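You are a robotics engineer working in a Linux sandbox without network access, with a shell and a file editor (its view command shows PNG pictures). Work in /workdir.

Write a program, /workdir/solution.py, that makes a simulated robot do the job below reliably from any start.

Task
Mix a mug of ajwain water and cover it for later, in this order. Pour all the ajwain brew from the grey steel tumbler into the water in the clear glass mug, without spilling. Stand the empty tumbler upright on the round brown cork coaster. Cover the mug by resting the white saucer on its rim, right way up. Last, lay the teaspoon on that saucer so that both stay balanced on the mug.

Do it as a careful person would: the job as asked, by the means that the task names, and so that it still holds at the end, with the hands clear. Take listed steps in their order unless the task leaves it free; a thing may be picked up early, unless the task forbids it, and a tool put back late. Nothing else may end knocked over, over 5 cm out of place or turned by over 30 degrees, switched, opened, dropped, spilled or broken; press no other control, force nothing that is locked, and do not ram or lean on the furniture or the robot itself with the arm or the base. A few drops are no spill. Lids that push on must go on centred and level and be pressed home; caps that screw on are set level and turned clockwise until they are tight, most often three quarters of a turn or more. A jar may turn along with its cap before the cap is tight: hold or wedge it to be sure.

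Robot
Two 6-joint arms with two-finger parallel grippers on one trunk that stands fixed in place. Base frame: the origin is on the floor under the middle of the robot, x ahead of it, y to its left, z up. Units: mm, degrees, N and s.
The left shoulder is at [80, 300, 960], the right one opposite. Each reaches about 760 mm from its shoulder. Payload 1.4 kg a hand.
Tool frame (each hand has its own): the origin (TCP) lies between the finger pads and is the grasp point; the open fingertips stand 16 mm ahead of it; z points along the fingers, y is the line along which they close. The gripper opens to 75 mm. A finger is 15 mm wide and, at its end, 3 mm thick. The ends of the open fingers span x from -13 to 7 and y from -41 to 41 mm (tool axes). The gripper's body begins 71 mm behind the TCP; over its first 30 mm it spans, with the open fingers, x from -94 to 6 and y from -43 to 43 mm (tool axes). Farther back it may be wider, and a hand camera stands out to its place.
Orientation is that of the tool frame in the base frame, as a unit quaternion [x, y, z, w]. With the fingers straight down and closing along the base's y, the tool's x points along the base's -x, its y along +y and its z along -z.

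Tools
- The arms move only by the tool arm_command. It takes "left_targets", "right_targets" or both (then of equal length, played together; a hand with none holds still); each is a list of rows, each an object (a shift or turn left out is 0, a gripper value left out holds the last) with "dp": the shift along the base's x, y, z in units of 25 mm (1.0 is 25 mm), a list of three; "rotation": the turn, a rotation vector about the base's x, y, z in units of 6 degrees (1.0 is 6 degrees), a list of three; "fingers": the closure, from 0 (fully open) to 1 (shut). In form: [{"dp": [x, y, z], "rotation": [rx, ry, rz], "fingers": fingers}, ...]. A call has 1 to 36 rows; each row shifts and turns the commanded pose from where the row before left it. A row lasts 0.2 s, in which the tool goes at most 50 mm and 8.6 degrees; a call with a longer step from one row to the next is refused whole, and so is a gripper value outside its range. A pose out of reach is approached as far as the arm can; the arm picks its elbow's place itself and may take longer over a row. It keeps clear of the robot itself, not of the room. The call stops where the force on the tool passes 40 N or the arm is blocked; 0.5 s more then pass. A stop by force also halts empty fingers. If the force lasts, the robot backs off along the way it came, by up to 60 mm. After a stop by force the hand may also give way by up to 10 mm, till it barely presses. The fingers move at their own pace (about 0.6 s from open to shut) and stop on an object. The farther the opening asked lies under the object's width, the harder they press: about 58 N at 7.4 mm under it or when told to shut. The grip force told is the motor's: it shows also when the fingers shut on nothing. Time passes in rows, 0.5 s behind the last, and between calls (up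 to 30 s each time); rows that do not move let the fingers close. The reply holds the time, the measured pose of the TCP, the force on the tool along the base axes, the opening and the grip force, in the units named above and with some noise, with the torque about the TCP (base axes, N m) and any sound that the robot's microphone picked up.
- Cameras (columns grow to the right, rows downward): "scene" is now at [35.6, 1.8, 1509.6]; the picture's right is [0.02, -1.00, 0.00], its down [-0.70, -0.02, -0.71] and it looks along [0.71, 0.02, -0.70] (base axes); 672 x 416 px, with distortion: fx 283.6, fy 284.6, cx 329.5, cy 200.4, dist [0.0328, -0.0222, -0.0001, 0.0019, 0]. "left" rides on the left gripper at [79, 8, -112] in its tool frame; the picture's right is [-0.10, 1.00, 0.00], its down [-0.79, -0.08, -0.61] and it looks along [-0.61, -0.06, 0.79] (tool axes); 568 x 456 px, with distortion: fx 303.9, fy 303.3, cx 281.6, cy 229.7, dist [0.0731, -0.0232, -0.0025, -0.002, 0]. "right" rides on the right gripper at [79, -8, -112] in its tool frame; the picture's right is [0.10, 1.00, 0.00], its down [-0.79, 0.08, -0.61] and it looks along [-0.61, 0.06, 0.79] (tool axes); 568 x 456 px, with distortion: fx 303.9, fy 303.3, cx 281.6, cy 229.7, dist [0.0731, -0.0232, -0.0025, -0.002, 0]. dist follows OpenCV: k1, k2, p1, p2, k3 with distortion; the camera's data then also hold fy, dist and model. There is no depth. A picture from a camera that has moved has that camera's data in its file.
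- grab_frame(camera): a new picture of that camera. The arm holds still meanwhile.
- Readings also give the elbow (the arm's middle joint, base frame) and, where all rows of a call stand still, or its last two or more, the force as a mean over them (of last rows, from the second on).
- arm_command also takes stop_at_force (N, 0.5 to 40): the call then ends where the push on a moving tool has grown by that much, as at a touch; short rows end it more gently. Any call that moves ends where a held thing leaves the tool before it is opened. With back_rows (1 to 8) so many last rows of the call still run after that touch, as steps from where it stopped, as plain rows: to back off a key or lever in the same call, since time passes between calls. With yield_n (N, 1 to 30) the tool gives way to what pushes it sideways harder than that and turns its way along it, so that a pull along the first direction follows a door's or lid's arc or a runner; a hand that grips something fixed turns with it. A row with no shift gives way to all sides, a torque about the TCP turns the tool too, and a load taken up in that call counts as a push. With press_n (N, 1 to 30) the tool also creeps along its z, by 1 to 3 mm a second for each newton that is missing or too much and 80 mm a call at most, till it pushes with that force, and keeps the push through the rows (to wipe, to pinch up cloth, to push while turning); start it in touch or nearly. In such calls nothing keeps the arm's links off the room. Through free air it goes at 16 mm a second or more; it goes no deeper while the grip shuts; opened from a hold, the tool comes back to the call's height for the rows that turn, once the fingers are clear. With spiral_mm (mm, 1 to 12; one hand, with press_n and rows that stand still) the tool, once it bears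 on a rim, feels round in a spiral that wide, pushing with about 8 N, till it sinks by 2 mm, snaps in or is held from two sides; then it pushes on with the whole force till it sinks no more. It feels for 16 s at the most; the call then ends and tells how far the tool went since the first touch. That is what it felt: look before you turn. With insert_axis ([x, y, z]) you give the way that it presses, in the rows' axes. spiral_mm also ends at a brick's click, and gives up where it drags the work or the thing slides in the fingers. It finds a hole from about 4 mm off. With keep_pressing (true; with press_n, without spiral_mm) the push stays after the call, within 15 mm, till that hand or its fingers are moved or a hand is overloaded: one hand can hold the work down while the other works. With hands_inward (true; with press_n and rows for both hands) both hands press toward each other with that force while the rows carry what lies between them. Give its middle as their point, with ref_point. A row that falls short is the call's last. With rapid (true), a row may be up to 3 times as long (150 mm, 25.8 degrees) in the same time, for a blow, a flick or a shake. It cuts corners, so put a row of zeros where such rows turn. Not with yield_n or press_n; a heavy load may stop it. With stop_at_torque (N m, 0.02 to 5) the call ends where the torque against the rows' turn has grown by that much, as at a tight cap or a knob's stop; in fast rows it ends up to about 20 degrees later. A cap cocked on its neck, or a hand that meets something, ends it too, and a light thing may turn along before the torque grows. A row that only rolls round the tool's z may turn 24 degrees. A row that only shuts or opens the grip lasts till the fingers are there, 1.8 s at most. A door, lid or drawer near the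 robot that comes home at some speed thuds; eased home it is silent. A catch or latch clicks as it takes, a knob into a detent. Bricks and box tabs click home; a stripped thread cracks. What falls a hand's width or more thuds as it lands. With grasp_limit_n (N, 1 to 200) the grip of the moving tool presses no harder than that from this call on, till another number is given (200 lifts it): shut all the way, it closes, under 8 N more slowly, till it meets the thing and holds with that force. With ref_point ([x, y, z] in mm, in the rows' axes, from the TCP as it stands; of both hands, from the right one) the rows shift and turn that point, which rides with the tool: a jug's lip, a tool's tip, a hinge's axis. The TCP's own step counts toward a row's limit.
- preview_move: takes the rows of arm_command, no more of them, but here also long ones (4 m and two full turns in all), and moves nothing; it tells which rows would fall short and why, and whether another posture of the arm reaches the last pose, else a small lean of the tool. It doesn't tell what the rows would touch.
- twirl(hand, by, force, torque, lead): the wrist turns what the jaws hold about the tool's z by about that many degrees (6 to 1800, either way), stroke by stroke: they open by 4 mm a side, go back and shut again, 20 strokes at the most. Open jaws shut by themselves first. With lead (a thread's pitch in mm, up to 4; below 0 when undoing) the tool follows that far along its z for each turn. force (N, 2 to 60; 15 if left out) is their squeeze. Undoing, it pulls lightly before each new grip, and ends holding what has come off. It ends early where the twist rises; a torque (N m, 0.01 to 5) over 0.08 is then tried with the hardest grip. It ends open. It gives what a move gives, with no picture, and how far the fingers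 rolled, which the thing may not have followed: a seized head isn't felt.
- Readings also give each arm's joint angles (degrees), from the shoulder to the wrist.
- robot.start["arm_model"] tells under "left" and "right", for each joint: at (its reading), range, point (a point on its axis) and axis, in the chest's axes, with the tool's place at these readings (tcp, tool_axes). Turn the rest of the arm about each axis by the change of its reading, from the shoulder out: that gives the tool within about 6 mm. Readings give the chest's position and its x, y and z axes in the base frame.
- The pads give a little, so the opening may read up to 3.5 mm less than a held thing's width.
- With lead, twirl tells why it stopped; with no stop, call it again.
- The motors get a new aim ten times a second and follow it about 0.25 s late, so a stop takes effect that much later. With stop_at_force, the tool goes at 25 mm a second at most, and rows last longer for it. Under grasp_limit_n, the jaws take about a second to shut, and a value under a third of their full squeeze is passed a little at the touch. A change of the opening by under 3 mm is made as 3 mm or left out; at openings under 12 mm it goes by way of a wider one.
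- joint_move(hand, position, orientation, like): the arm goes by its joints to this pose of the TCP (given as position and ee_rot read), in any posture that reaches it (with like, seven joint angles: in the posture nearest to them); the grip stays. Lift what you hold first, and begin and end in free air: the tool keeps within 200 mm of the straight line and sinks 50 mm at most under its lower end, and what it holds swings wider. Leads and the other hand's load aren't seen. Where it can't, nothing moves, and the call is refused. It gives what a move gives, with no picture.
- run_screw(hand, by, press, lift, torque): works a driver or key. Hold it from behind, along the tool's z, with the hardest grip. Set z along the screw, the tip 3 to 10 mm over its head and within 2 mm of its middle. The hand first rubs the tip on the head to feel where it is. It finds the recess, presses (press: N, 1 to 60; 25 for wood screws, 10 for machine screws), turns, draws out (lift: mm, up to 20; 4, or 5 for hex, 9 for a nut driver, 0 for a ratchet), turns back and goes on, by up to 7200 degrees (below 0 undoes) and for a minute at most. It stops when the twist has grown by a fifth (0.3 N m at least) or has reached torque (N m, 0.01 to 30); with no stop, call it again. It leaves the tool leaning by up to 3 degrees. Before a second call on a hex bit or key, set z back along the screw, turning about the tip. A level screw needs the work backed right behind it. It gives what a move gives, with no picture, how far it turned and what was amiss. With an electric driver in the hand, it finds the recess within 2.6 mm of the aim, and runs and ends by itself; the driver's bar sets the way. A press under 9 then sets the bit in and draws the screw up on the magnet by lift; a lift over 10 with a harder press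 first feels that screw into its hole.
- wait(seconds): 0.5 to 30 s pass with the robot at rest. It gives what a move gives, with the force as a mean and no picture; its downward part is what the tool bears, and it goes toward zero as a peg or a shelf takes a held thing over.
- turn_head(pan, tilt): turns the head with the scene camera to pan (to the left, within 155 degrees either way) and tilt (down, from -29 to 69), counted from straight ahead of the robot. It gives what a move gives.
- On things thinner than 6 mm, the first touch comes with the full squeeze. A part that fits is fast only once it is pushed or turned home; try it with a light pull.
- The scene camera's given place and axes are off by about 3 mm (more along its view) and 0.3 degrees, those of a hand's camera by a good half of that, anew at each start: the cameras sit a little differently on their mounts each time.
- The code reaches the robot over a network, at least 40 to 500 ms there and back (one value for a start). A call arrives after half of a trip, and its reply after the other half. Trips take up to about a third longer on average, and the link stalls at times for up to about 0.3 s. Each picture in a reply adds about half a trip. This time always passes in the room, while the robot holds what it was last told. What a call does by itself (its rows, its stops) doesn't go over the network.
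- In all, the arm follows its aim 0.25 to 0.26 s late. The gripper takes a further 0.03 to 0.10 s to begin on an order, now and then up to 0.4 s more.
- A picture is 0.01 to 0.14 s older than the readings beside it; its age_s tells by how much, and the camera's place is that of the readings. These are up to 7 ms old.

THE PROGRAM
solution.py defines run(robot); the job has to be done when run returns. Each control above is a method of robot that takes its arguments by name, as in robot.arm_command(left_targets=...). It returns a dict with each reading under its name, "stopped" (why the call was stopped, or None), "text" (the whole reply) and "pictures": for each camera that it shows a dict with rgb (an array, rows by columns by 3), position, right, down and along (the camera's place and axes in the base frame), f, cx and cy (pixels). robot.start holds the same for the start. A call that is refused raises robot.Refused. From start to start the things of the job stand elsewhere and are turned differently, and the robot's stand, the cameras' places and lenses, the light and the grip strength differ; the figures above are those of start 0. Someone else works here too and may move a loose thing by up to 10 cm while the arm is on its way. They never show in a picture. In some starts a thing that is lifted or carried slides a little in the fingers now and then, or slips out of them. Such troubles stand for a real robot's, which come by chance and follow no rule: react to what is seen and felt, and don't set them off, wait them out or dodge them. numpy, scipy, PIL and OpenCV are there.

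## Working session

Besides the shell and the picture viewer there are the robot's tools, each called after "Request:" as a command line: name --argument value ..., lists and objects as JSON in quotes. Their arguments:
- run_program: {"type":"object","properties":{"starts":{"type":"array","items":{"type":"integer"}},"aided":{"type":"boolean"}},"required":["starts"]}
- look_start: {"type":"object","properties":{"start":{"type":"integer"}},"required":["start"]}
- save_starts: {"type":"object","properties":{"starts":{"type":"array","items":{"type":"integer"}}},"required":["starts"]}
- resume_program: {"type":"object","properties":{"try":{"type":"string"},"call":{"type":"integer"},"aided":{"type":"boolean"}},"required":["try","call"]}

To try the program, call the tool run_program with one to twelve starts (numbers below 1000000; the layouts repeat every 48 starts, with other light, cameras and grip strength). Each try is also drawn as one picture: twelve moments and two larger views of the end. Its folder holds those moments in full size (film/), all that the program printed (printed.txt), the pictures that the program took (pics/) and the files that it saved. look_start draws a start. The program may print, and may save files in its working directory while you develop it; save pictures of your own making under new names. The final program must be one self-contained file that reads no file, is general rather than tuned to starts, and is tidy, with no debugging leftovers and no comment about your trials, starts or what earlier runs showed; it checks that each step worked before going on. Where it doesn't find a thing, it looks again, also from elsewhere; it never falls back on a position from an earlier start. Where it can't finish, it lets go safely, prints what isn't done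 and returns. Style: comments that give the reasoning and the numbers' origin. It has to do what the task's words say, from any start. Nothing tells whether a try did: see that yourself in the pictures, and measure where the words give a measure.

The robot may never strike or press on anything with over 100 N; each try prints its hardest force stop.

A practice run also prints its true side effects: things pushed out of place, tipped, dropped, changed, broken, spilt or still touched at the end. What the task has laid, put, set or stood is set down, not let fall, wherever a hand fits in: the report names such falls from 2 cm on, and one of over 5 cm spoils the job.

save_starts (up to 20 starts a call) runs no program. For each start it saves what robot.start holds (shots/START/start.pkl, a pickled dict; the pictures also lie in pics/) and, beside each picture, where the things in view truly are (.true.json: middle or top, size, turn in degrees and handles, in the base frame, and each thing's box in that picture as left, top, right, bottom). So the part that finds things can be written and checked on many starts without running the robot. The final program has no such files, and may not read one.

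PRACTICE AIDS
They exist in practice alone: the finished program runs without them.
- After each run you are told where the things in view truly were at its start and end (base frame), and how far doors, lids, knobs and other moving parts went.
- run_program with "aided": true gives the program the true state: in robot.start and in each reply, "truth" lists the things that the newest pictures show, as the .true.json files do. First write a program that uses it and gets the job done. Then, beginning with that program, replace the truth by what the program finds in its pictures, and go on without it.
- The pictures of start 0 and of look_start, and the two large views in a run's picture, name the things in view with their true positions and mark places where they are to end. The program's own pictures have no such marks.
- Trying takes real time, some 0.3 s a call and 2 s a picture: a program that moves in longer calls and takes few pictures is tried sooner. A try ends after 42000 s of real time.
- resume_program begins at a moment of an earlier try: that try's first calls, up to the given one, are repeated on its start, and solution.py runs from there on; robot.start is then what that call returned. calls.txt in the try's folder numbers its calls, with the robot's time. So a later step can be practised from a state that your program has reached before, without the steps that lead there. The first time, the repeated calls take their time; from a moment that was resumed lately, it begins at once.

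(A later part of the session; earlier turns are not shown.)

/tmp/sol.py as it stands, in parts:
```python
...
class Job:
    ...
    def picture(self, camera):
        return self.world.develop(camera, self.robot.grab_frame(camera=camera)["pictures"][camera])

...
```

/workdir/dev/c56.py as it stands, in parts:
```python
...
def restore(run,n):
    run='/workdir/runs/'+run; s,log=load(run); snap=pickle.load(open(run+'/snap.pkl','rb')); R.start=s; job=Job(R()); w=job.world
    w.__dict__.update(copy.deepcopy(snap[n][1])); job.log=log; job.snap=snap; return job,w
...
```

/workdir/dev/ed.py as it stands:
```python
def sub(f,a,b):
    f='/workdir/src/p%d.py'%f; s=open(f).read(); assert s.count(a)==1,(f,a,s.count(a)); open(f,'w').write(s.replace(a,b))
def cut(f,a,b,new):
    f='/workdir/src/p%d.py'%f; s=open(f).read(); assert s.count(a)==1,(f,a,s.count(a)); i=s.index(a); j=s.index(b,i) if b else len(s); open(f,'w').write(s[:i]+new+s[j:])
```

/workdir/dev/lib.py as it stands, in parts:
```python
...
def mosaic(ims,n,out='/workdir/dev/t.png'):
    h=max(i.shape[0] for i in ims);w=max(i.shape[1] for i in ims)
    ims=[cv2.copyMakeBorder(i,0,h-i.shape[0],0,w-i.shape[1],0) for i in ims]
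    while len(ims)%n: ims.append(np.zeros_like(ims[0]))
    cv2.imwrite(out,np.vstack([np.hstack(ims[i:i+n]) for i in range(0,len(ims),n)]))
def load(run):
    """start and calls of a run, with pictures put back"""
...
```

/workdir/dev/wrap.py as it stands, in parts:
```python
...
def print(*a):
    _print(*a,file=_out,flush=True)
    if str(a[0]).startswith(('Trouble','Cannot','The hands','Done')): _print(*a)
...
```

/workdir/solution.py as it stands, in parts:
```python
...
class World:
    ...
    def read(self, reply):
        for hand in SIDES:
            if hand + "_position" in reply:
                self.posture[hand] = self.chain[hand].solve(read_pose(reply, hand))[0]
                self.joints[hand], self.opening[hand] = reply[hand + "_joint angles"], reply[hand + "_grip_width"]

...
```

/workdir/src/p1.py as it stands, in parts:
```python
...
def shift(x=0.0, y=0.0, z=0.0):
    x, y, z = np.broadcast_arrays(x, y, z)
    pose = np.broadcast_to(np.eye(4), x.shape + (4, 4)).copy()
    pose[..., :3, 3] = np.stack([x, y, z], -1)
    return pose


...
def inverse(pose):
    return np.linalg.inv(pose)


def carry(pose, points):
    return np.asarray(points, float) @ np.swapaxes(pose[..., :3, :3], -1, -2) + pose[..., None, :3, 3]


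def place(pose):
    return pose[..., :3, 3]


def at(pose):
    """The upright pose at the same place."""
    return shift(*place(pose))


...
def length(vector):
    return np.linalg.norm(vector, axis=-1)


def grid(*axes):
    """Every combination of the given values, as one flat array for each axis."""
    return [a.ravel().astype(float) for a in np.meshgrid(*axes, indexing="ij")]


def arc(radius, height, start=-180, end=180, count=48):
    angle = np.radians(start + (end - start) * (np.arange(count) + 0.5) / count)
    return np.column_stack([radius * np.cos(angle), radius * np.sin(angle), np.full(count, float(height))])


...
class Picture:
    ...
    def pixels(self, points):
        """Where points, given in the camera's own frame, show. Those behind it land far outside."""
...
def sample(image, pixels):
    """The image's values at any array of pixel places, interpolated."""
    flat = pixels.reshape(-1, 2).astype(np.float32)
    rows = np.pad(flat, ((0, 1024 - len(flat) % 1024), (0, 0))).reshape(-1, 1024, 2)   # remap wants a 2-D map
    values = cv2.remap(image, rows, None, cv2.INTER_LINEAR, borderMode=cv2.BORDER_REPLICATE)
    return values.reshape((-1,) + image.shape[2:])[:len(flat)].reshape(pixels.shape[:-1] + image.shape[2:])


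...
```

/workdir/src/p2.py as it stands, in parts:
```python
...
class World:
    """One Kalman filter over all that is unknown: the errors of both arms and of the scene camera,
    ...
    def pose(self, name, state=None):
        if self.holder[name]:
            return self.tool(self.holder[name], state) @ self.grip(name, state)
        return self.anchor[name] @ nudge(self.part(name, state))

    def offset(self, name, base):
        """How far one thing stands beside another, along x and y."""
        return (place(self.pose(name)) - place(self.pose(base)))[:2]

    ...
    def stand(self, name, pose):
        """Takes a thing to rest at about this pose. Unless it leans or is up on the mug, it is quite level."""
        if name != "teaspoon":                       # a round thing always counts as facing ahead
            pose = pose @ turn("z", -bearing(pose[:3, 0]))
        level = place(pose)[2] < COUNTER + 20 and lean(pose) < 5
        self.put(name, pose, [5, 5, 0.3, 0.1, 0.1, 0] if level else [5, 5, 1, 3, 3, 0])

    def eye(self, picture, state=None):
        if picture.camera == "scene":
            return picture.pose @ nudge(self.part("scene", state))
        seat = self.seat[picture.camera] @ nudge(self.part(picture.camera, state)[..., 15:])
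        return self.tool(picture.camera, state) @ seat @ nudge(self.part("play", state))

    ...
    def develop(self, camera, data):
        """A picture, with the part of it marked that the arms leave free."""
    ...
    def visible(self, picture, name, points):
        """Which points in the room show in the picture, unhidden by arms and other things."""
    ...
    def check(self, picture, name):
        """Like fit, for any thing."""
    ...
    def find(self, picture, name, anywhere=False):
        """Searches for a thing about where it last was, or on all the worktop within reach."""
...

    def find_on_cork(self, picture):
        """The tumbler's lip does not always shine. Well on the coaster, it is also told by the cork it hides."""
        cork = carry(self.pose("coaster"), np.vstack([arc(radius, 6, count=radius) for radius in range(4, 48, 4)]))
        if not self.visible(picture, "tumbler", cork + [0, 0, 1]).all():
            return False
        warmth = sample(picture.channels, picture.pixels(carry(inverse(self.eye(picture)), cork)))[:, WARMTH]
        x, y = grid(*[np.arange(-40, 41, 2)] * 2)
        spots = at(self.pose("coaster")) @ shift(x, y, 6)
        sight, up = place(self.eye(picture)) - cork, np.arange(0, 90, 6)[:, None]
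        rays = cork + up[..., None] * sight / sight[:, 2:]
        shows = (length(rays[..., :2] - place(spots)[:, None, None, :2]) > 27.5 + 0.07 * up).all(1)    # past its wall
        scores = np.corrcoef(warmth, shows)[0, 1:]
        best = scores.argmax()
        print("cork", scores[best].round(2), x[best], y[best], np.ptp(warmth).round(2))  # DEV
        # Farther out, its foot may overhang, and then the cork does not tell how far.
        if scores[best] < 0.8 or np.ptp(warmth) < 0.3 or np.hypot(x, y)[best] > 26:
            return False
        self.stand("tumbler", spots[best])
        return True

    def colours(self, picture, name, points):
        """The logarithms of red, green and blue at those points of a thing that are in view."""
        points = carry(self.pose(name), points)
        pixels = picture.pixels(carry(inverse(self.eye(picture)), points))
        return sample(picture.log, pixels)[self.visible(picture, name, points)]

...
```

```bash
cd /workdir/dev; cat > c62.py <<'E'
from c56 import *
import sys
data=[]
for run in sorted(glob.glob('/workdir/runs/04[0-4]_*')+glob.glob('/workdir/runs/03[89]_*')):
    if not os.path.exists(run+'/snap.pkl'): continue
    snap=pickle.load(open(run+'/snap.pkl','rb'))
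    def off(s):
        a=s['anchor']
        return 'tumbler' in a and 'coaster' in a and not s['holder']['tumbler'] and length(place(a['tumbler']-a['coaster'])[:2])<76
    ns=[n for n in snap if snap[n][0]=='scene' and off(snap[n][1])]
    if not ns: continue
    job,w=restore(os.path.basename(run),ns[0])
    n0=[n for n in snap if snap[n][0]=='scene' and len(snap[n][1]['anchor'])==5][0]
    for n in [n0]+sorted({ns[0],ns[-1]}):
        w.__dict__.update(copy.deepcopy(snap[n][1]))
        data.append((os.path.basename(run),n,n==n0,copy.deepcopy(w.__dict__),job.log[n-1][2]['pictures']['scene']))
pickle.dump(data,open('/tmp/cork.pkl','wb')); print(len(data))
E
python c62.py
cat > c63.py <<'E'
from lib import *
data=pickle.load(open('/tmp/cork.pkl','rb'))
w=World.__new__(World); E=[];ims=[]
for run,n,empty,d,p in data:
    w.__dict__=copy.deepcopy(d); pic=w.develop('scene',p); w.check(pic,'coaster'); b=0 if empty else w.check(pic,'tumbler')
    cork = carry(w.pose("coaster"), np.vstack([arc(radius, 6, count=radius) for radius in range(4, 48, 4)]))
    cork=cork[w.visible(pic,'tumbler',cork+[0,0,1])]
    if len(cork)<100: continue
    px=pic.pixels(carry(inverse(w.eye(pic)), cork)); rgb=sample(pic.rgb,px)
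    x, y = grid(*[np.arange(-40, 41, 2)] * 2)
    spots = at(w.pose("coaster")) @ shift(x, y, 6)
    sight, up = place(w.eye(pic)) - cork, np.arange(0, 90, 6)[:, None]
    rays = cork + up[..., None] * sight / sight[:, 2:]
    shows = (length(rays[..., :2] - place(spots)[:, None, None, :2]) > 27.5 + 0.07 * up).all(1)
    o=''
    for cue in (rgb@[1,0,-1],rgb@[1,0,0]):
        s=np.corrcoef(cue,shows)[0,1:]; i=s.argmax(); e=np.array([x[i],y[i]])-(0 if empty else w.offset('tumbler','coaster'))
        o+=' | %.2f %s %.2f'%(s[i],e.round(),np.ptp(cue)/cue.max()); E.append([empty,s[i],*e,np.ptp(cue)/cue.max(),b or 0])
    if not empty and (b or 0)<.7: print(run,n,b,w.offset('tumbler','coaster').round(),o)
    if not empty and len(ims)<24 and n%3==0:
        u,v=px.mean(0).astype(int); ims.append(cv2.resize(np.clip(255*(pic.rgb[v-45:v+20,u-32:u+33,::-1]/255)**.7,0,255).astype(np.uint8),None,fx=3.5,fy=3.5,interpolation=cv2.INTER_CUBIC))
E=np.array(E).reshape(-1,2,6)
for k in (0,1):
    for em in (0,1):
        A=E[E[:,k,0]==em,k]; print(k,em,len(A),'\n',np.percentile(A[:,1:],[0,5,50,95,100],axis=0))
mosaic(ims,8)
E
python c63.py
```

```text
167
042_start24 146 0 [-30.   3.]  | 0.96 [-10.   9.] 0.97 | 0.95 [-10.   9.] 0.90
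044_start264 147 0 [-18.   1.]  | 0.90 [4. 1.] 1.09 | 0.91 [-2. -1.] 0.87
044_start312 217 0 [-11.   4.]  | 0.88 [5. 6.] 0.95 | 0.89 [3. 4.] 0.85
0 0 108 
 [[   nan -29.16  -3.87   0.68   0.  ]
 [   nan   5.24  -2.26   0.77   0.74]
 [   nan  15.18   3.93   0.9    0.88]
 [   nan  22.75  11.11   1.02   0.97]
 [   nan  26.77  15.3    1.14   1.  ]]
0 1 53 
 [[  0.15 -40.   -36.     0.18   0.  ]
 [  0.21 -38.8  -34.8    0.22   0.  ]
 [  0.4   40.    16.     0.29   0.  ]
 [  0.51  40.    40.     1.02   0.  ]
 [  0.53  40.    40.     1.06   0.  ]]
1 0 108 
 [[   nan -29.16  -4.05   0.72   0.  ]
 [   nan   2.44  -1.27   0.73   0.74]
 [   nan   7.52   1.83   0.82   0.88]
 [   nan  16.42   7.25   0.87   0.97]
 [   nan  26.91   9.15   0.93   1.  ]]
1 1 53 
 [[  0.13 -40.   -40.     0.12   0.  ]
 [  0.18 -38.8  -34.8    0.13   0.  ]
 [  0.41  38.     2.     0.22   0.  ]
 [  0.54  40.    38.     0.88   0.  ]
 [  0.56  40.    40.     0.95   0.  ]]
numpy/lib/_function_base_impl.py:3065: RuntimeWarning: invalid value encountered in divide
  c /= stddev[:, None]
numpy/lib/_function_base_impl.py:3066: RuntimeWarning: invalid value encountered in divide
  c /= stddev[None, :]
```

View /workdir/dev/t.png

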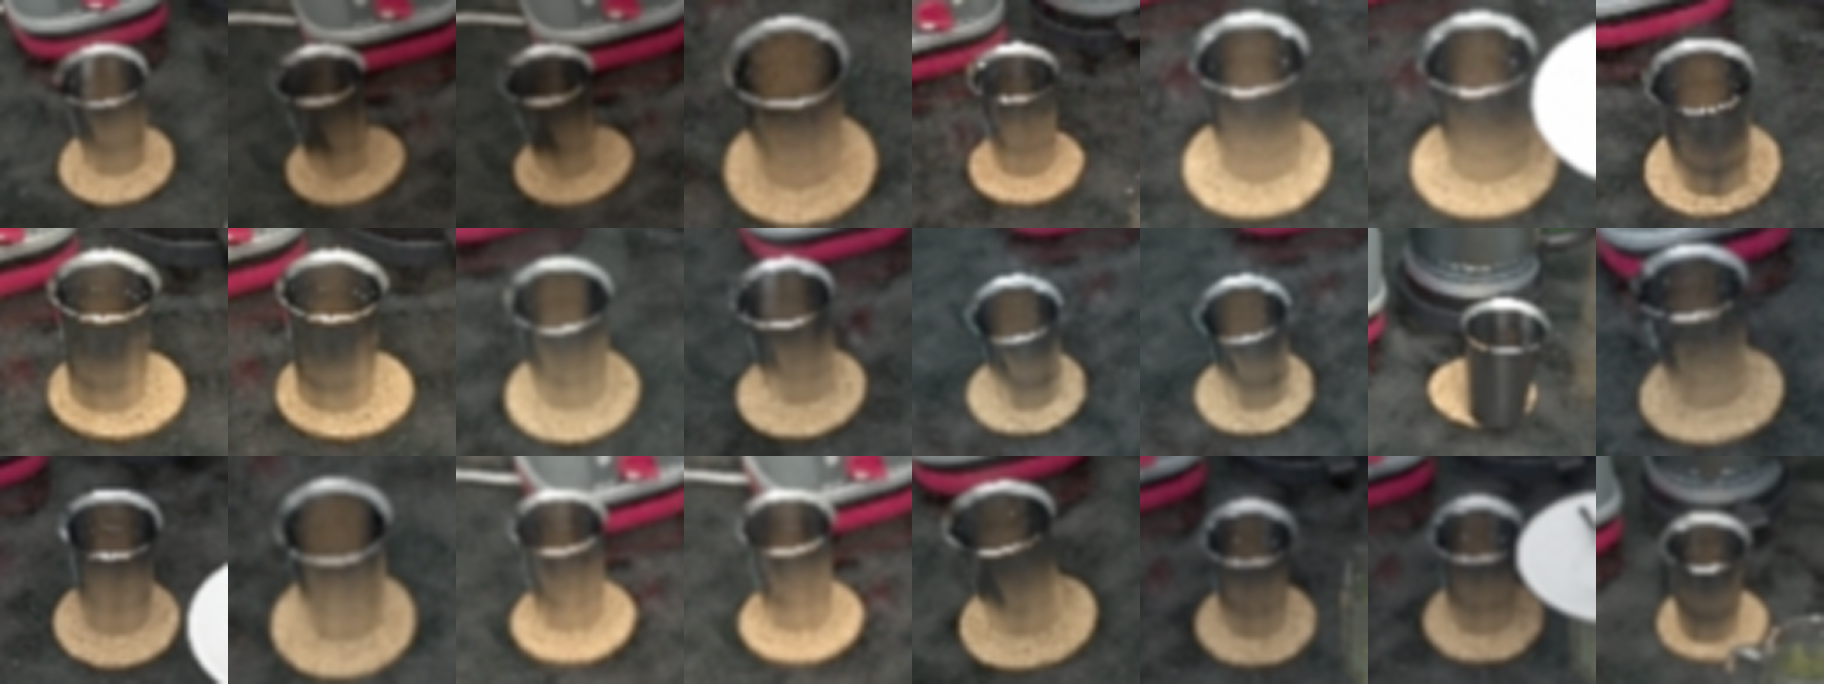

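```bash
cd /workdir/dev; python - <<'E'
from ed import *
cut(2,'    def find_on_cork(','    def colours(','''    def find_on_cork(self, picture):
        """The tumbler's lip does not always stand out. Well on the coaster, it is also told by the cork it hides."""
        coaster, eye = at(self.pose("coaster")), self.eye(picture)
        cork = carry(coaster, np.vstack([arc(radius, 7, count=radius) for radius in range(4, 48, 4)]))
        shows = self.visible(picture, "tumbler", cork)
        if shows.mean() < 0.8:
            return False
        cork, sight = cork[shows], place(eye) - cork[shows]
        red = sample(picture.rgb, picture.pixels(carry(inverse(eye), cork)))[:, 0]
        x, y = grid(*[np.arange(-40, 41, 2)] * 2)
        spots, up = coaster @ shift(x, y, 6), np.arange(0, 90, 6)[:, None]
        rays = cork + up[..., None] * sight / sight[:, 2:]
        crossed = length(rays[..., :2] - place(spots)[:, None, None, :2]) < 27.5 + 0.07 * up      # its tapered wall
        shade = (crossed * np.interp(up, [0, 30], [0.4, 1])).max(1)      # low down, the wall mirrors the cork
        shade, dark = shade - shade.mean(1, keepdims=True), red.mean() - red
        scores = shade @ dark / (length(shade) * length(dark) + 1e-6)
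        best = scores.argmax()
        print("cork", scores[best].round(2), x[best], y[best])  # DEV
        # A bare coaster scores 0.6 at most. Farther out the foot may overhang, and the cork cannot tell how far.
        found = scores[best] > 0.8 and np.hypot(x, y)[best] < 26
        if found:
            self.stand("tumbler", spots[best])
        return found

''')
E
cat > c63.py <<'E'
from lib import *
import io,contextlib
data=pickle.load(open('/tmp/cork.pkl','rb'))
w=World.__new__(World); E=[]
for run,n,empty,d,p in data:
    w.__dict__=copy.deepcopy(d); pic=w.develop('scene',p); w.check(pic,'coaster'); b=0 if empty else w.check(pic,'tumbler'); o=w.offset('tumbler','coaster')
    f=io.StringIO()
    with contextlib.redirect_stdout(f): r=w.find_on_cork(pic)
    v=[float(a) for a in f.getvalue().split()[1:]]
    if not empty and not r or empty and r: print(run,n,empty,b,o.round(),r,v)
    if v: E.append([empty,v[0],*(v[1:]-o*(not empty))])
E=np.array(E)
for em in (0,1):
    A=E[E[:,0]==em]; print(em,len(A),'\n',np.percentile(A[:,1:],[0,5,50,95,100],axis=0))
E
python c63.py
```

```text
039_start216 143 False 0.7083333333333334 [-56.   7.] False [0.92, -40.0, 12.0]
039_start217 108 False 0.9305555555555556 [-36.  -9.] False [0.95, -40.0, -10.0]
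040_start222 118 False 0.8472222222222222 [-6.  6.] False []
040_start222 177 False 0.7083333333333334 [-5.  7.] False []
040_start226 104 False 0.875 [-22.   2.] False [0.92, -26.0, 2.0]
040_start226 178 False 0.9305555555555556 [-9. -4.] False []
040_start229 159 False 0.8611111111111112 [-11.   2.] False []
040_start232 111 False 0.9027777777777778 [-23.   7.] False [0.91, -28.0, 8.0]
040_start232 212 False 0.8472222222222222 [-11.   2.] False []
042_start24 146 False 0 [-30.   3.] False [0.93, -40.0, 12.0]
042_start24 154 False 0.7083333333333334 [-55.   9.] False [0.93, -40.0, 12.0]
043_start235 148 False 0.8611111111111112 [-4.  0.] False []
043_start265 113 False 0.9861111111111112 [-36. -14.] False [0.95, -40.0, -16.0]
043_start280 202 False 0.9027777777777778 [-13.   6.] False []
044_start238 143 False 0.9583333333333334 [-4.  2.] False []
044_start264 138 False 0.9305555555555556 [-43.   1.] False [0.95, -40.0, 4.0]
044_start264 147 False 0 [-18.   1.] False [0.9, -30.0, -2.0]
044_start312 133 False 0.8333333333333334 [-46.   6.] False [0.96, -40.0, 8.0]
0 103 
 [[  0.87 -12.22  -4.5 ]
 [  0.91  -3.71  -2.08]
 [  0.94   2.9    0.98]
 [  0.96   6.67   3.26]
 [  0.96  16.01   9.15]]
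1 51 
 [[  0.06 -40.   -40.  ]
 [  0.15 -40.   -36.  ]
 [  0.47  38.     4.  ]
 [  0.59  40.    39.  ]
 [  0.62  40.    40.  ]]
```

```bash
cd /workdir/dev; python - <<'E'
from ed import *
sub(2,'[0.4, 1])).max(1)      # low','[0.65, 1])).max(1)     # low')
sub(2,'np.hypot(x, y)[best] < 26','np.hypot(x, y)[best] < 32')
sub(2,'if shows.mean() < 0.8:\n            return False','if shows.mean() < 0.6:\n            return False')
E
python c63.py; cat > c64.py <<'E'
from c56 import *
job,w=restore('044_start264',147)
for n in (147,150,151,162,166,170):
    w.__dict__.update(copy.deepcopy(job.snap[147][1])); 
    for k in ('posture','opening'): setattr(w,k,copy.deepcopy(job.snap[n][1][k]))
    cam=job.snap[n][0]; pic=w.develop(cam,job.log[n-1][2]['pictures'][cam])
    print(n,cam,w.check(pic,'coaster'),w.check(pic,'tumbler'),w.find(pic,'tumbler'),w.offset('tumbler','coaster'))
E
python c64.py
```

```text
039_start216 143 False 0.7083333333333334 [-56.   7.] False [0.94, -40.0, 12.0]
039_start217 108 False 0.9305555555555556 [-36.  -9.] False [0.95, -40.0, -10.0]
040_start222 177 False 0.7083333333333334 [-5.  7.] False []
040_start229 159 False 0.8611111111111112 [-11.   2.] False []
040_start232 212 False 0.8472222222222222 [-11.   2.] False []
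042_start24 146 False 0 [-30.   3.] False [0.94, -40.0, 12.0]
042_start24 154 False 0.7083333333333334 [-55.   9.] False [0.94, -40.0, 12.0]
043_start235 148 False 0.8611111111111112 [-4.  0.] False []
043_start265 113 False 0.9861111111111112 [-36. -14.] False [0.95, -36.0, -16.0]
043_start280 202 False 0.9027777777777778 [-13.   6.] False []
044_start264 138 False 0.9305555555555556 [-43.   1.] False [0.96, -40.0, 4.0]
044_start312 133 False 0.8333333333333334 [-46.   6.] False [0.97, -38.0, 10.0]
0 106 
 [[  0.86 -10.31  -2.49]
 [  0.89  -0.02  -1.14]
 [  0.93   4.68   1.24]
 [  0.95   8.41   3.96]
 [  0.97  20.91   9.15]]
1 53 
 [[  0.09 -40.   -40.  ]
 [  0.15 -40.   -36.  ]
 [  0.44  40.     4.  ]
 [  0.56  40.    40.  ]
 [  0.59  40.    40.  ]]
cork 0.92 -20.0 0.0
147 scene 1.0 0 True [-20.   0.]
150 scene None None False [-17.81   0.56]
cork 0.92 -22.0 2.0
151 left 0.9090909090909091 0.6666666666666666 True [-22.   2.]
cork 0.92 -20.0 0.0
162 scene 1.0 0 True [-20.   0.]
cork 0.92 -20.0 2.0
166 left 0.9814814814814815 0.7083333333333334 True [-20.   2.]
cork 0.92 -20.0 0.0
170 scene 1.0 0.6527777777777778 True [-20.   0.]
```

```bash
cd /workdir; sh dev/mk.sh; cat dev/mk.sh dev/final.sh dev/simall.sh; python -c "import ast;ast.parse(open('solution.py').read())"; nproc
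```

```text
cd /workdir; cat src/p1.py src/p2.py src/p3.py src/p4.py dev/wrap.py dev/wrap2.py > solution.py; python -c "import ast;ast.parse(open('solution.py').read())"
cd /workdir; cat src/p1.py src/p2.py src/p3.py src/p4.py | grep -v '# DEV$' > solution.py; python -c "import ast;ast.parse(open('solution.py').read())"; awk 'length>120{print FILENAME": "FNR": "length}' solution.py; python -m pyflakes solution.py 2>/dev/null; wc -l solution.py
cd /workdir/dev; export OMP_NUM_THREADS=1; python sim.py "$1[0::2]" > /tmp/a.txt & sleep 2; python sim.py "$1[1::2]" > /tmp/b.txt; wait; cat /tmp/a.txt /tmp/b.txt | sort -n | cut -c1-250
2
```

Request:
run_program --starts '[239,240,241,242,243,244,245,246,247,248,249,360]'

```text
start 239: the program ran to its end; ended at 445 s after 181 calls; force stops 0; side effects: none; picture: runs/045_start239/film.png
truly, at the start (base frame, mm): steel tumbler middle [453.0, 62.0, 957.0], turned 3.0 degrees; glass mug middle [681.0, -19.0, 955.0], turned 163.0 degrees; coaster middle [677.0, 246.0, 913.0], turned -163.0 degrees; saucer middle [668.0, -257.0, 920.0], turned -85.0 degrees; rim of the glass mug top [695.0, -23.0, 1000.0], turned -29.0 degrees; teaspoon middle [415.0, -160.0, 918.0], turned 78.0 degrees; kitchen scale tare button middle [628.0, 409.0, 929.0], slid to -0.0 (shut 0.0, open 2.0)
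truly, at the end (base frame, mm): steel tumbler middle [678.0, 248.0, 963.0], turned -12.0 degrees; glass mug middle [681.0, -19.0, 955.0], turned 163.0 degrees; coaster middle [677.0, 246.0, 913.0], turned -163.0 degrees; saucer middle [695.0, -23.0, 1008.0], turned -58.0 degrees; rim of the glass mug top [695.0, -23.0, 1000.0], turned -29.0 degrees; teaspoon middle [681.0, -27.0, 1021.0], turned 24.0 degrees; kitchen scale tare button middle [628.0, 409.0, 929.0], slid to -0.0 (shut 0.0, open 2.0)
truly, parts that move: kitchen scale tare button slides from 0 (shut) to 2 (open) mm: -0 at the start, -0 to -0 on the way, -0 at the end; grinder dial turns from 0 (shut) to 144 (open) degrees: 0 at the start, 0 to 0 on the way, 0 at the end; kettle switch turns from 0 (shut) to 14 (open) degrees: 0 at the start, 0 to 0 on the way, 0 at the end; kettle lid turns from 0 (shut) to 82 (open) degrees: -0 at the start, -0 to -0 on the way, -0 at the end; top drawer slides from 0 (shut) to 475 (open) mm: 0 at the start, 0 to 0 on the way, 0 at the end; left counter cupboard door turns from 0 (shut) to 108 (open) degrees: 0 at the start, 0 to 0 on the way, 0 at the end; timer dial turns from 0 (shut) to 355 (open) degrees: 0 at the start, 0 to 0 on the way, 0 at the end; narrow unit drawer slides from 0 (shut) to 475 (open) mm: 0 at the start, 0 to 0 on the way, 0 at the end
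Done.

start 240: the program ran to its end; ended at 408 s after 171 calls; force stops 0; side effects: none; picture: runs/045_start240/film.png
truly, at the start (base frame, mm): steel tumbler middle [496.0, 105.0, 957.0], turned -104.0 degrees; glass mug middle [638.0, -82.0, 955.0], turned 169.0 degrees; coaster middle [643.0, 210.0, 913.0], turned -127.0 degrees; saucer middle [598.0, -252.0, 920.0], turned -147.0 degrees; rim of the glass mug top [653.0, -85.0, 1000.0], turned -23.0 degrees; teaspoon middle [401.0, -230.0, 918.0], turned 153.0 degrees; kitchen scale tare button middle [628.0, 409.0, 929.0], slid to -0.0 (shut 0.0, open 2.0)
truly, at the end (base frame, mm): steel tumbler middle [648.0, 211.0, 963.0], turned -103.0 degrees; glass mug middle [638.0, -82.0, 955.0], turned 168.0 degrees; coaster middle [643.0, 210.0, 913.0], turned -127.0 degrees; saucer middle [651.0, -85.0, 1008.0], turned -157.0 degrees; rim of the glass mug top [653.0, -85.0, 1000.0], turned -24.0 degrees; teaspoon middle [649.0, -86.0, 1023.0], turned -161.0 degrees; kitchen scale tare button middle [628.0, 409.0, 929.0], slid to -0.0 (shut 0.0, open 2.0)
truly, parts that move: kitchen scale tare button slides from 0 (shut) to 2 (open) mm: -0 at the start, -0 to -0 on the way, -0 at the end; grinder dial turns from 0 (shut) to 144 (open) degrees: 0 at the start, 0 to 0 on the way, 0 at the end; kettle switch turns from 0 (shut) to 14 (open) degrees: 0 at the start, 0 to 0 on the way, 0 at the end; top drawer slides from 0 (shut) to 475 (open) mm: 0 at the start, 0 to 0 on the way, 0 at the end; kettle lid turns from 0 (shut) to 82 (open) degrees: -0 at the start, -0 to -0 on the way, -0 at the end; narrow unit drawer slides from 0 (shut) to 475 (open) mm: 0 at the start,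 0 to 0 on the way, 0 at the end; right counter cupboard door turns from 0 (shut) to 108 (open) degrees: 0 at the start, 0 to 0 on the way, 0 at the end
Done.

start 241: the program ran to its end; ended at 390 s after 150 calls; force stops 0; side effects: none; picture: runs/045_start241/film.png
truly, at the start (base frame, mm): steel tumbler middle [575.0, 161.0, 957.0], turned 64.0 degrees; glass mug middle [635.0, -100.0, 955.0], turned 0.0 degrees; coaster middle [614.0, 31.0, 913.0], turned 25.0 degrees; saucer middle [700.0, -259.0, 920.0], turned 120.0 degrees; rim of the glass mug top [620.0, -100.0, 1000.0], turned 168.0 degrees; teaspoon middle [470.0, -80.0, 918.0], turned 120.0 degrees; kitchen scale tare button middle [678.0, 359.0, 929.0], slid to -0.0 (shut 0.0, open 2.0); right counter cupboard door middle [424.0, -359.0, 511.0], turned to 0.0 degrees (shut 0.0, open 108.0); top drawer middle [622.0, 540.0, 779.0], slid to 0.0 (shut 0.0, open 475.0)
truly, at the end (base frame, mm): steel tumbler middle [618.0, 33.0, 963.0], turned 18.0 degrees; glass mug middle [635.0, -100.0, 955.0], turned 0.0 degrees; coaster middle [614.0, 31.0, 913.0], turned 25.0 degrees; saucer middle [616.0, -98.0, 1008.0], turned 135.0 degrees; rim of the glass mug top [620.0, -100.0, 1000.0], turned 168.0 degrees; teaspoon middle [624.0, -99.0, 1022.0], turned 143.0 degrees
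truly, parts that move: kitchen scale tare button slides from 0 (shut) to 2 (open) mm: -0 at the start, -0 to -0 on the way, -0 at the end; right counter cupboard door turns from 0 (shut) to 108 (open) degrees: 0 at the start, 0 to 0 on the way, 0 at the end; top drawer slides from 0 (shut) to 475 (open) mm: 0 at the start, 0 to 0 on the way, 0 at the end; grinder dial turns from 0 (shut) to 144 (open) degrees: 0 at the start, 0 to 0 on the way, 0 at the end; kettle switch turns from 0 (shut) to 14 (open) degrees: 0 at the start, 0 to 0 on the way, 0 at the end; kettle lid turns from 0 (shut) to 82 (open) degrees: -0 at the start, -0 to -0 on the way, -0 at the end; left counter cupboard door turns from 0 (shut) to 108 (open) degrees: 0 at the start, 0 to 0 on the way, 0 at the end
Done.

start 242: the program ran to its end; ended at 377 s after 147 calls; force stops 0; side effects: none; picture: runs/045_start242/film.png
truly, at the start (base frame, mm): steel tumbler middle [456.0, 103.0, 957.0], turned -33.0 degrees; glass mug middle [614.0, 52.0, 955.0], turned 166.0 degrees; coaster middle [687.0, 206.0, 913.0], turned -61.0 degrees; saucer middle [633.0, -233.0, 920.0], turned 139.0 degrees; rim of the glass mug top [629.0, 48.0, 1000.0], turned -26.0 degrees; teaspoon middle [377.0, -146.0, 918.0], turned -58.0 degrees; narrow unit drawer middle [574.0, -610.0, 781.0], slid to 0.0 (shut 0.0, open 475.0)
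truly, at the end (base frame, mm): steel tumbler middle [690.0, 205.0, 963.0], turned -17.0 degrees; glass mug middle [615.0, 52.0, 955.0], turned 166.0 degrees; coaster middle [687.0, 206.0, 913.0], turned -61.0 degrees; saucer middle [629.0, 46.0, 1008.0], turned 164.0 degrees; rim of the glass mug top [629.0, 48.0, 1000.0], turned -26.0 degrees; teaspoon middle [609.0, 56.0, 1019.0], turned -23.0 degrees; kitchen scale tare button middle [628.0, 509.0, 929.0], slid to -0.0 (shut 0.0, open 2.0)
truly, parts that move: narrow unit drawer slides from 0 (shut) to 475 (open) mm: 0 at the start, 0 to 0 on the way, 0 at the end; kitchen scale tare button slides from 0 (shut) to 2 (open) mm: -0 at the start, -0 to -0 on the way, -0 at the end; grinder dial turns from 0 (shut) to 144 (open) degrees: 0 at the start, 0 to 0 on the way, 0 at the end; kettle switch turns from 0 (shut) to 14 (open) degrees: 0 at the start, 0 to 0 on the way, 0 at the end; kettle lid turns from 0 (shut) to 82 (open) degrees: -0 at the start, -0 to -0 on the way, -0 at the end; induction plate heat dial turns from 210 (shut) to 0 (open) degrees: 210 at the start, 210 to 210 on the way, 210 at the end; right counter cupboard door turns from 0 (shut) to 108 (open) degrees: 0 at the start, 0 to 0 on the way, 0 at the end
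Done.

start 243: the program ran to its end; ended at 245 s after 83 calls; force stops 0; side effects: none; picture: runs/045_start243/film.png
truly, at the start (base frame, mm): steel tumbler middle [408.0, 154.0, 957.0], turned -113.0 degrees; glass mug middle [680.0, 27.0, 955.0], turned 13.0 degrees; coaster middle [606.0, 144.0, 913.0], turned 85.0 degrees; saucer middle [595.0, -201.0, 920.0], turned -140.0 degrees; rim of the glass mug top [665.0, 24.0, 1000.0], turned -179.0 degrees; teaspoon middle [395.0, -204.0, 918.0], turned 5.0 degrees; kitchen scale tare button middle [628.0, 409.0, 929.0], slid to -0.0 (shut 0.0, open 2.0)
truly, at the end (base frame, mm): steel tumbler middle [391.0, 2.0, 957.0], turned -83.0 degrees; glass mug middle [680.0, 27.0, 955.0], turned 13.0 degrees; coaster middle [606.0, 144.0, 913.0], turned 85.0 degrees; saucer middle [595.0, -201.0, 920.0], turned -140.0 degrees; rim of the glass mug top [665.0, 24.0, 1000.0], turned -179.0 degrees; teaspoon middle [395.0, -204.0, 918.0], turned 5.0 degrees; kitchen scale tare button middle [628.0, 409.0, 929.0], slid to -0.0 (shut 0.0, open 2.0); top drawer middle [572.0, 590.0, 779.0], slid to 0.0 (shut 0.0, open 475.0)
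truly, parts that move: kitchen scale tare button slides from 0 (shut) to 2 (open) mm: -0 at the start, -0 to -0 on the way, -0 at the end; grinder dial turns from 0 (shut) to 144 (open) degrees: 0 at the start, 0 to 0 on the way, 0 at the end; kettle switch turns from 0 (shut) to 14 (open) degrees: 0 at the start, 0 to 0 on the way, 0 at the end; kettle lid turns from 0 (shut) to 82 (open) degrees: -0 at the start, -0 to -0 on the way, -0 at the end; top drawer slides from 0 (shut) to 475 (open) mm: 0 at the start, 0 to 0 on the way, 0 at the end; left counter cupboard door turns from 0 (shut) to 108 (open) degrees: 0 at the start, 0 to 0 on the way, 0 at the end
Trouble: neither arm can take the tumbler to its place.
Trouble: neither arm can take the tumbler to its place.
Trouble: neither arm can take the tumbler to its place.
Trouble: neither arm can take the tumbler to its place.
Trouble: neither arm can take the tumbler to its place.
Trouble: neither arm can take the tumbler to its place.
Trouble: neither arm can take the tumbler to its place.
Cannot go on: 7 attempts have failed. Not done, or not checked at the end: stand the tumbler on the coaster; cover the mug with the saucer; lay the teaspoon on the saucer.

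start 244: the program ran to its end; ended at 324 s after 147 calls; force stops 0; side effects: none; picture: runs/045_start244/film.png
truly, at the start (base frame, mm): steel tumbler middle [428.0, 152.0, 957.0], turned 124.0 degrees; glass mug middle [655.0, -23.0, 955.0], turned 28.0 degrees; coaster middle [664.0, 216.0, 913.0], turned 126.0 degrees; saucer middle [607.0, -266.0, 920.0], turned -125.0 degrees; rim of the glass mug top [642.0, -30.0, 1000.0], turned -164.0 degrees; teaspoon middle [431.0, -40.0, 918.0], turned -24.0 degrees; kitchen scale tare button middle [628.0, 409.0, 929.0], slid to -0.0 (shut 0.0, open 2.0)
truly, at the end (base frame, mm): steel tumbler middle [666.0, 217.0, 963.0], turned 137.0 degrees; glass mug middle [655.0, -23.0, 955.0], turned 28.0 degrees; coaster middle [664.0, 216.0, 913.0], turned 126.0 degrees; saucer middle [642.0, -31.0, 1008.0], turned -103.0 degrees; rim of the glass mug top [642.0, -30.0, 1000.0], turned -164.0 degrees; teaspoon middle [626.0, -38.0, 1021.0], turned 25.0 degrees; kitchen scale tare button middle [628.0, 409.0, 929.0], slid to -0.0 (shut 0.0, open 2.0)
truly, parts that move: kitchen scale tare button slides from 0 (shut) to 2 (open) mm: -0 at the start, -0 to -0 on the way, -0 at the end; grinder dial turns from 0 (shut) to 144 (open) degrees: 0 at the start, 0 to 0 on the way, 0 at the end; kettle switch turns from 0 (shut) to 14 (open) degrees: 0 at the start, 0 to 0 on the way, 0 at the end; top drawer slides from 0 (shut) to 475 (open) mm: 0 at the start, 0 to 0 on the way, 0 at the end; kettle lid turns from 0 (shut) to 82 (open) degrees: -0 at the start, -0 to -0 on the way, -0 at the end; left counter cupboard door turns from 0 (shut) to 108 (open) degrees: 0 at the start, 0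 to 0 on the way, 0 at the end; timer dial turns from 0 (shut) to 355 (open) degrees: 0 at the start, 0 to 0 on the way, 0 at the end; narrow unit drawer slides from 0 (shut) to 475 (open) mm: 0 at the start, 0 to 0 on the way, 0 at the end
Done.

start 245: the program ran to its end; ended at 334 s after 147 calls; force stops 0; side effects: none; picture: runs/045_start245/film.png
truly, at the start (base frame, mm): steel tumbler middle [515.0, 276.0, 957.0], turned -23.0 degrees; glass mug middle [539.0, 17.0, 955.0], turned -169.0 degrees; coaster middle [689.0, 156.0, 913.0], turned -38.0 degrees; saucer middle [644.0, -175.0, 920.0], turned 154.0 degrees; rim of the glass mug top [554.0, 20.0, 1000.0], turned -1.0 degrees; teaspoon middle [387.0, -122.0, 918.0], turned -179.0 degrees; narrow unit drawer middle [574.0, -610.0, 781.0], slid to 0.0 (shut 0.0, open 475.0)
truly, at the end (base frame, mm): steel tumbler middle [690.0, 156.0, 963.0], turned -32.0 degrees; glass mug middle [540.0, 17.0, 955.0], turned -171.0 degrees; coaster middle [689.0, 156.0, 913.0], turned -38.0 degrees; saucer middle [561.0, 22.0, 1009.0], turned -178.0 degrees; rim of the glass mug top [555.0, 19.0, 1000.0], turned -3.0 degrees; teaspoon middle [558.0, 20.0, 1023.0], turned -147.0 degrees; kitchen scale tare button middle [628.0, 509.0, 929.0], slid to -0.0 (shut 0.0, open 2.0)
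truly, parts that move: narrow unit drawer slides from 0 (shut) to 475 (open) mm: 0 at the start, 0 to 0 on the way, 0 at the end; kitchen scale tare button slides from 0 (shut) to 2 (open) mm: -0 at the start, -0 to -0 on the way, -0 at the end; grinder dial turns from 0 (shut) to 144 (open) degrees: 0 at the start, 0 to 0 on the way, 0 at the end; kettle switch turns from 0 (shut) to 14 (open) degrees: 0 at the start, 0 to 0 on the way, 0 at the end; kettle lid turns from 0 (shut) to 82 (open) degrees: -0 at the start, -0 to -0 on the way, -0 at the end; induction plate heat dial turns from 210 (shut) to 0 (open) degrees: 210 at the start, 210 to 210 on the way, 210 at the end; right counter cupboard door turns from 0 (shut) to 108 (open) degrees: 0 at the start, 0 to 0 on the way, 0 at the end
Done.

start 246: the program ran to its end; ended at 416 s after 150 calls; force stops 0; side effects: none; picture: runs/045_start246/film.png
truly, at the start (base frame, mm): steel tumbler middle [616.0, -77.0, 957.0], turned 101.0 degrees; glass mug middle [680.0, -205.0, 955.0], turned -107.0 degrees; coaster middle [754.0, -43.0, 913.0], turned -179.0 degrees; saucer middle [684.0, -387.0, 920.0], turned 16.0 degrees; rim of the glass mug top [685.0, -191.0, 1000.0], turned 61.0 degrees; teaspoon middle [427.0, -268.0, 918.0], turned -105.0 degrees; top drawer middle [622.0, 440.0, 779.0], slid to 0.0 (shut 0.0, open 475.0); kitchen scale tare button middle [678.0, 259.0, 929.0], slid to -0.0 (shut 0.0, open 2.0); right counter cupboard door middle [424.0, -459.0, 511.0], turned to 0.0 degrees (shut 0.0, open 108.0); second drawer middle [622.0, 440.0, 635.0], slid to 0.0 (shut 0.0, open 475.0)
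truly, at the end (base frame, mm): steel tumbler middle [741.0, -44.0, 963.0], turned 113.0 degrees; glass mug middle [681.0, -205.0, 955.0], turned -108.0 degrees; coaster middle [754.0, -43.0, 913.0], turned -179.0 degrees; saucer middle [684.0, -188.0, 1008.0], turned 35.0 degrees; rim of the glass mug top [685.0, -191.0, 1000.0], turned 60.0 degrees; teaspoon middle [690.0, -190.0, 1022.0], turned -167.0 degrees
truly, parts that move: top drawer slides from 0 (shut) to 475 (open) mm: 0 at the start, 0 to 0 on the way, 0 at the end; kitchen scale tare button slides from 0 (shut) to 2 (open) mm: -0 at the start, -0 to -0 on the way, -0 at the end; right counter cupboard door turns from 0 (shut) to 108 (open) degrees: 0 at the start, 0 to 0 on the way, 0 at the end; second drawer slides from 0 (shut) to 475 (open) mm: 0 at the start, 0 to 0 on the way, 0 at the end; grinder dial turns from 0 (shut) to 144 (open) degrees: 0 at the start, 0 to 0 on the way, 0 at the end; kettle switch turns from 0 (shut) to 14 (open) degrees: 0 at the start, 0 to 0 on the way, 0 at the end; kettle lid turns from 0 (shut) to 82 (open) degrees: -0 at the start, -0 to -0 on the way, -0 at the end
Done.

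start 247: the program ran to its end; ended at 337 s after 137 calls; force stops 0; side effects: none; picture: runs/045_start247/film.png
truly, at the start (base frame, mm): steel tumbler middle [486.0, -29.0, 957.0], turned -5.0 degrees; glass mug middle [669.0, -124.0, 955.0], turned 155.0 degrees; coaster middle [670.0, 22.0, 913.0], turned 107.0 degrees; saucer middle [702.0, -365.0, 920.0], turned 71.0 degrees; rim of the glass mug top [683.0, -130.0, 1000.0], turned -37.0 degrees; teaspoon middle [506.0, -356.0, 918.0], turned 46.0 degrees; kitchen scale tare button middle [628.0, 309.0, 929.0], slid to -0.0 (shut 0.0, open 2.0); top drawer middle [572.0, 490.0, 779.0], slid to 0.0 (shut 0.0, open 475.0); kitchen scale middle [710.0, 370.0, 919.0], turned -86.0 degrees
truly, at the end (base frame, mm): steel tumbler middle [672.0, 23.0, 963.0], turned -19.0 degrees; glass mug middle [669.0, -124.0, 955.0], turned 155.0 degrees; coaster middle [670.0, 22.0, 913.0], turned 107.0 degrees; saucer middle [682.0, -128.0, 1008.0], turned 71.0 degrees; rim of the glass mug top [683.0, -130.0, 1000.0], turned -37.0 degrees; teaspoon middle [669.0, -131.0, 1021.0], turned 15.0 degrees; top drawer middle [572.0, 490.0, 779.0], slid to 0.0 (shut 0.0, open 475.0)
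truly, parts that move: kitchen scale tare button slides from 0 (shut) to 2 (open) mm: -0 at the start, -0 to -0 on the way, -0 at the end; top drawer slides from 0 (shut) to 475 (open) mm: 0 at the start, 0 to 0 on the way, 0 at the end; grinder dial turns from 0 (shut) to 144 (open) degrees: 0 at the start, 0 to 0 on the way, 0 at the end; kettle switch turns from 0 (shut) to 14 (open) degrees: 0 at the start, 0 to 0 on the way, 0 at the end; kettle lid turns from 0 (shut) to 82 (open) degrees: -0 at the start, -0 to -0 on the way, -0 at the end; left counter cupboard door turns from 0 (shut) to 108 (open) degrees: 0 at the start, 0 to 0 on the way, 0 at the end; right counter cupboard door turns from 0 (shut) to 108 (open) degrees: 0 at the start, 0 to 0 on the way, 0 at the end
Done.

start 248: the program ran to its end; ended at 452 s after 166 calls; force stops 0; side effects: none; picture: runs/045_start248/film.png
truly, at the start (base frame, mm): steel tumbler middle [510.0, 129.0, 957.0], turned 6.0 degrees; glass mug middle [473.0, -16.0, 955.0], turned 77.0 degrees; coaster middle [653.0, 157.0, 913.0], turned 40.0 degrees; saucer middle [626.0, -236.0, 920.0], turned -55.0 degrees; rim of the glass mug top [470.0, -31.0, 1000.0], turned -115.0 degrees; teaspoon middle [434.0, -175.0, 918.0], turned 141.0 degrees; kitchen scale tare button middle [628.0, 409.0, 929.0], slid to -0.0 (shut 0.0, open 2.0); kitchen scale middle [710.0, 470.0, 919.0], turned -86.0 degrees
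truly, at the end (base frame, mm): steel tumbler middle [657.0, 157.0, 963.0], turned 14.0 degrees; glass mug middle [473.0, -16.0, 955.0], turned 77.0 degrees; coaster middle [653.0, 157.0, 913.0], turned 40.0 degrees; saucer middle [472.0, -31.0, 1008.0], turned -29.0 degrees; rim of the glass mug top [470.0, -31.0, 1000.0], turned -115.0 degrees; teaspoon middle [472.0, -33.0, 1023.0], turned 140.0 degrees; kitchen scale tare button middle [628.0, 409.0, 929.0], slid to -0.0 (shut 0.0, open 2.0)
truly, parts that move: kitchen scale tare button slides from 0 (shut) to 2 (open) mm: -0 at the start, -0 to -0 on the way, -0 at the end; grinder dial turns from 0 (shut) to 144 (open) degrees: 0 at the start, 0 to 0 on the way, 0 at the end; top drawer slides from 0 (shut) to 475 (open) mm: 0 at the start, 0 to 0 on the way, 0 at the end; kettle switch turns from 0 (shut) to 14 (open) degrees: 0 at the start, 0 to 0 on the way, 0 at the end; kettle lid turns from 0 (shut) to 82 (open) degrees: -0 at the start, -0 to -0 on the way, -0 at the end; right counter cupboard door turns from 0 (shut) to 108 (open) degrees: 0 at the start, 0 to 0 on the way, 0 at the end; left counter cupboard door turns from 0 (shut) to 108 (open) degrees: 0 at the start, 0 to 0 on the way, 0 at the end
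Done.

start 249: the program ran to its end; ended at 345 s after 146 calls; force stops 0; side effects: none; picture: runs/045_start249/film.png
truly, at the start (base frame, mm): steel tumbler middle [488.0, 124.0, 957.0], turned 9.0 degrees; glass mug middle [615.0, -48.0, 955.0], turned 100.0 degrees; coaster middle [717.0, 264.0, 913.0], turned -173.0 degrees; saucer middle [704.0, -244.0, 920.0], turned -28.0 degrees; rim of the glass mug top [618.0, -63.0, 1000.0], turned -92.0 degrees; teaspoon middle [502.0, -109.0, 918.0], turned 69.0 degrees; right counter cupboard door middle [424.0, -259.0, 511.0], turned to 0.0 degrees (shut 0.0, open 108.0); left counter cupboard door middle [424.0, 139.0, 511.0], turned to 0.0 degrees (shut 0.0, open 108.0)
truly, at the end (base frame, mm): steel tumbler middle [719.0, 266.0, 963.0], turned 29.0 degrees; glass mug middle [616.0, -48.0, 955.0], turned 100.0 degrees; coaster middle [717.0, 264.0, 913.0], turned -173.0 degrees; saucer middle [616.0, -62.0, 1008.0], turned -9.0 degrees; rim of the glass mug top [618.0, -63.0, 1000.0], turned -92.0 degrees; teaspoon middle [602.0, -65.0, 1021.0], turned 24.0 degrees
truly, parts that move: right counter cupboard door turns from 0 (shut) to 108 (open) degrees: 0 at the start, 0 to 0 on the way, 0 at the end; left counter cupboard door turns from 0 (shut) to 108 (open) degrees: 0 at the start, 0 to 0 on the way, 0 at the end; grinder dial turns from 0 (shut) to 144 (open) degrees: 0 at the start, 0 to 0 on the way, 0 at the end; kettle switch turns from 0 (shut) to 14 (open) degrees: 0 at the start, 0 to 0 on the way, 0 at the end; kettle lid turns from 0 (shut) to 82 (open) degrees: -0 at the start, -0 to -0 on the way, -0 at the end; top drawer slides from 0 (shut) to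 475 (open) mm: 0 at the start, 0 to 0 on the way, 0 at the end; kitchen scale tare button slides from 0 (shut) to 2 (open) mm: -0 at the start, -0 to -0 on the way, -0 at the end; narrow unit drawer slides from 0 (shut) to 475 (open) mm: 0 at the start, 0 to 0 on the way, 0 at the end
Done.

start 360: the program ran to its end; ended at 278 s after 86 calls; force stops 0; side effects: none; picture: runs/045_start360/film.png
truly, at the start (base frame, mm): steel tumbler middle [642.0, 321.0, 957.0], turned 57.0 degrees; glass mug middle [743.0, -9.0, 955.0], turned 9.0 degrees; coaster middle [816.0, 230.0, 913.0], turned 78.0 degrees; saucer middle [641.0, -170.0, 920.0], turned -76.0 degrees; rim of the glass mug top [728.0, -11.0, 1000.0], turned 177.0 degrees; teaspoon middle [545.0, 53.0, 918.0], turned 76.0 degrees; left counter cupboard door middle [524.0, 239.0, 511.0], turned to 0.0 degrees (shut 0.0, open 108.0); right counter cupboard door middle [524.0, -159.0, 511.0], turned to 0.0 degrees (shut 0.0, open 108.0); narrow unit drawer middle [724.0, -560.0, 781.0], slid to 0.0 (shut 0.0, open 475.0)
truly, at the end (base frame, mm): steel tumbler middle [537.0, 217.0, 957.0], turned 35.0 degrees; glass mug middle [743.0, -9.0, 955.0], turned 9.0 degrees; coaster middle [816.0, 230.0, 913.0], turned 78.0 degrees; saucer middle [641.0, -170.0, 920.0], turned -76.0 degrees; rim of the glass mug top [728.0, -11.0, 1000.0], turned 177.0 degrees; teaspoon middle [545.0, 53.0, 918.0], turned 76.0 degrees
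truly, parts that move: left counter cupboard door turns from 0 (shut) to 108 (open) degrees: 0 at the start, 0 to 0 on the way, 0 at the end; right counter cupboard door turns from 0 (shut) to 108 (open) degrees: 0 at the start, 0 to 0 on the way, 0 at the end; narrow unit drawer slides from 0 (shut) to 475 (open) mm: 0 at the start, 0 to 0 on the way, 0 at the end; grinder dial turns from 0 (shut) to 144 (open) degrees: 0 at the start, 0 to 0 on the way, 0 at the end; kettle switch turns from 0 (shut) to 14 (open) degrees: 0 at the start, 0 to 0 on the way, 0 at the end; kitchen scale tare button slides from 0 (shut) to 2 (open) mm: -0 at the start, -0 to -0 on the way, -0 at the end
Trouble: neither arm can take the tumbler to its place.
Trouble: neither arm can take the tumbler to its place.
Trouble: neither arm can take the tumbler to its place.
Trouble: neither arm can take the tumbler to its place.
Trouble: neither arm can take the tumbler to its place.
Trouble: neither arm can take the tumbler to its place.
Trouble: neither arm can take the tumbler to its place.
Cannot go on: 7 attempts have failed. Not done, or not checked at the end: pour the brew into the mug; stand the tumbler on the coaster; cover the mug with the saucer; lay the teaspoon on the saucer.
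The hands are not clear: the right arm refused a move (-0.0013333333333331865 is not a number from 0 to 1).
```

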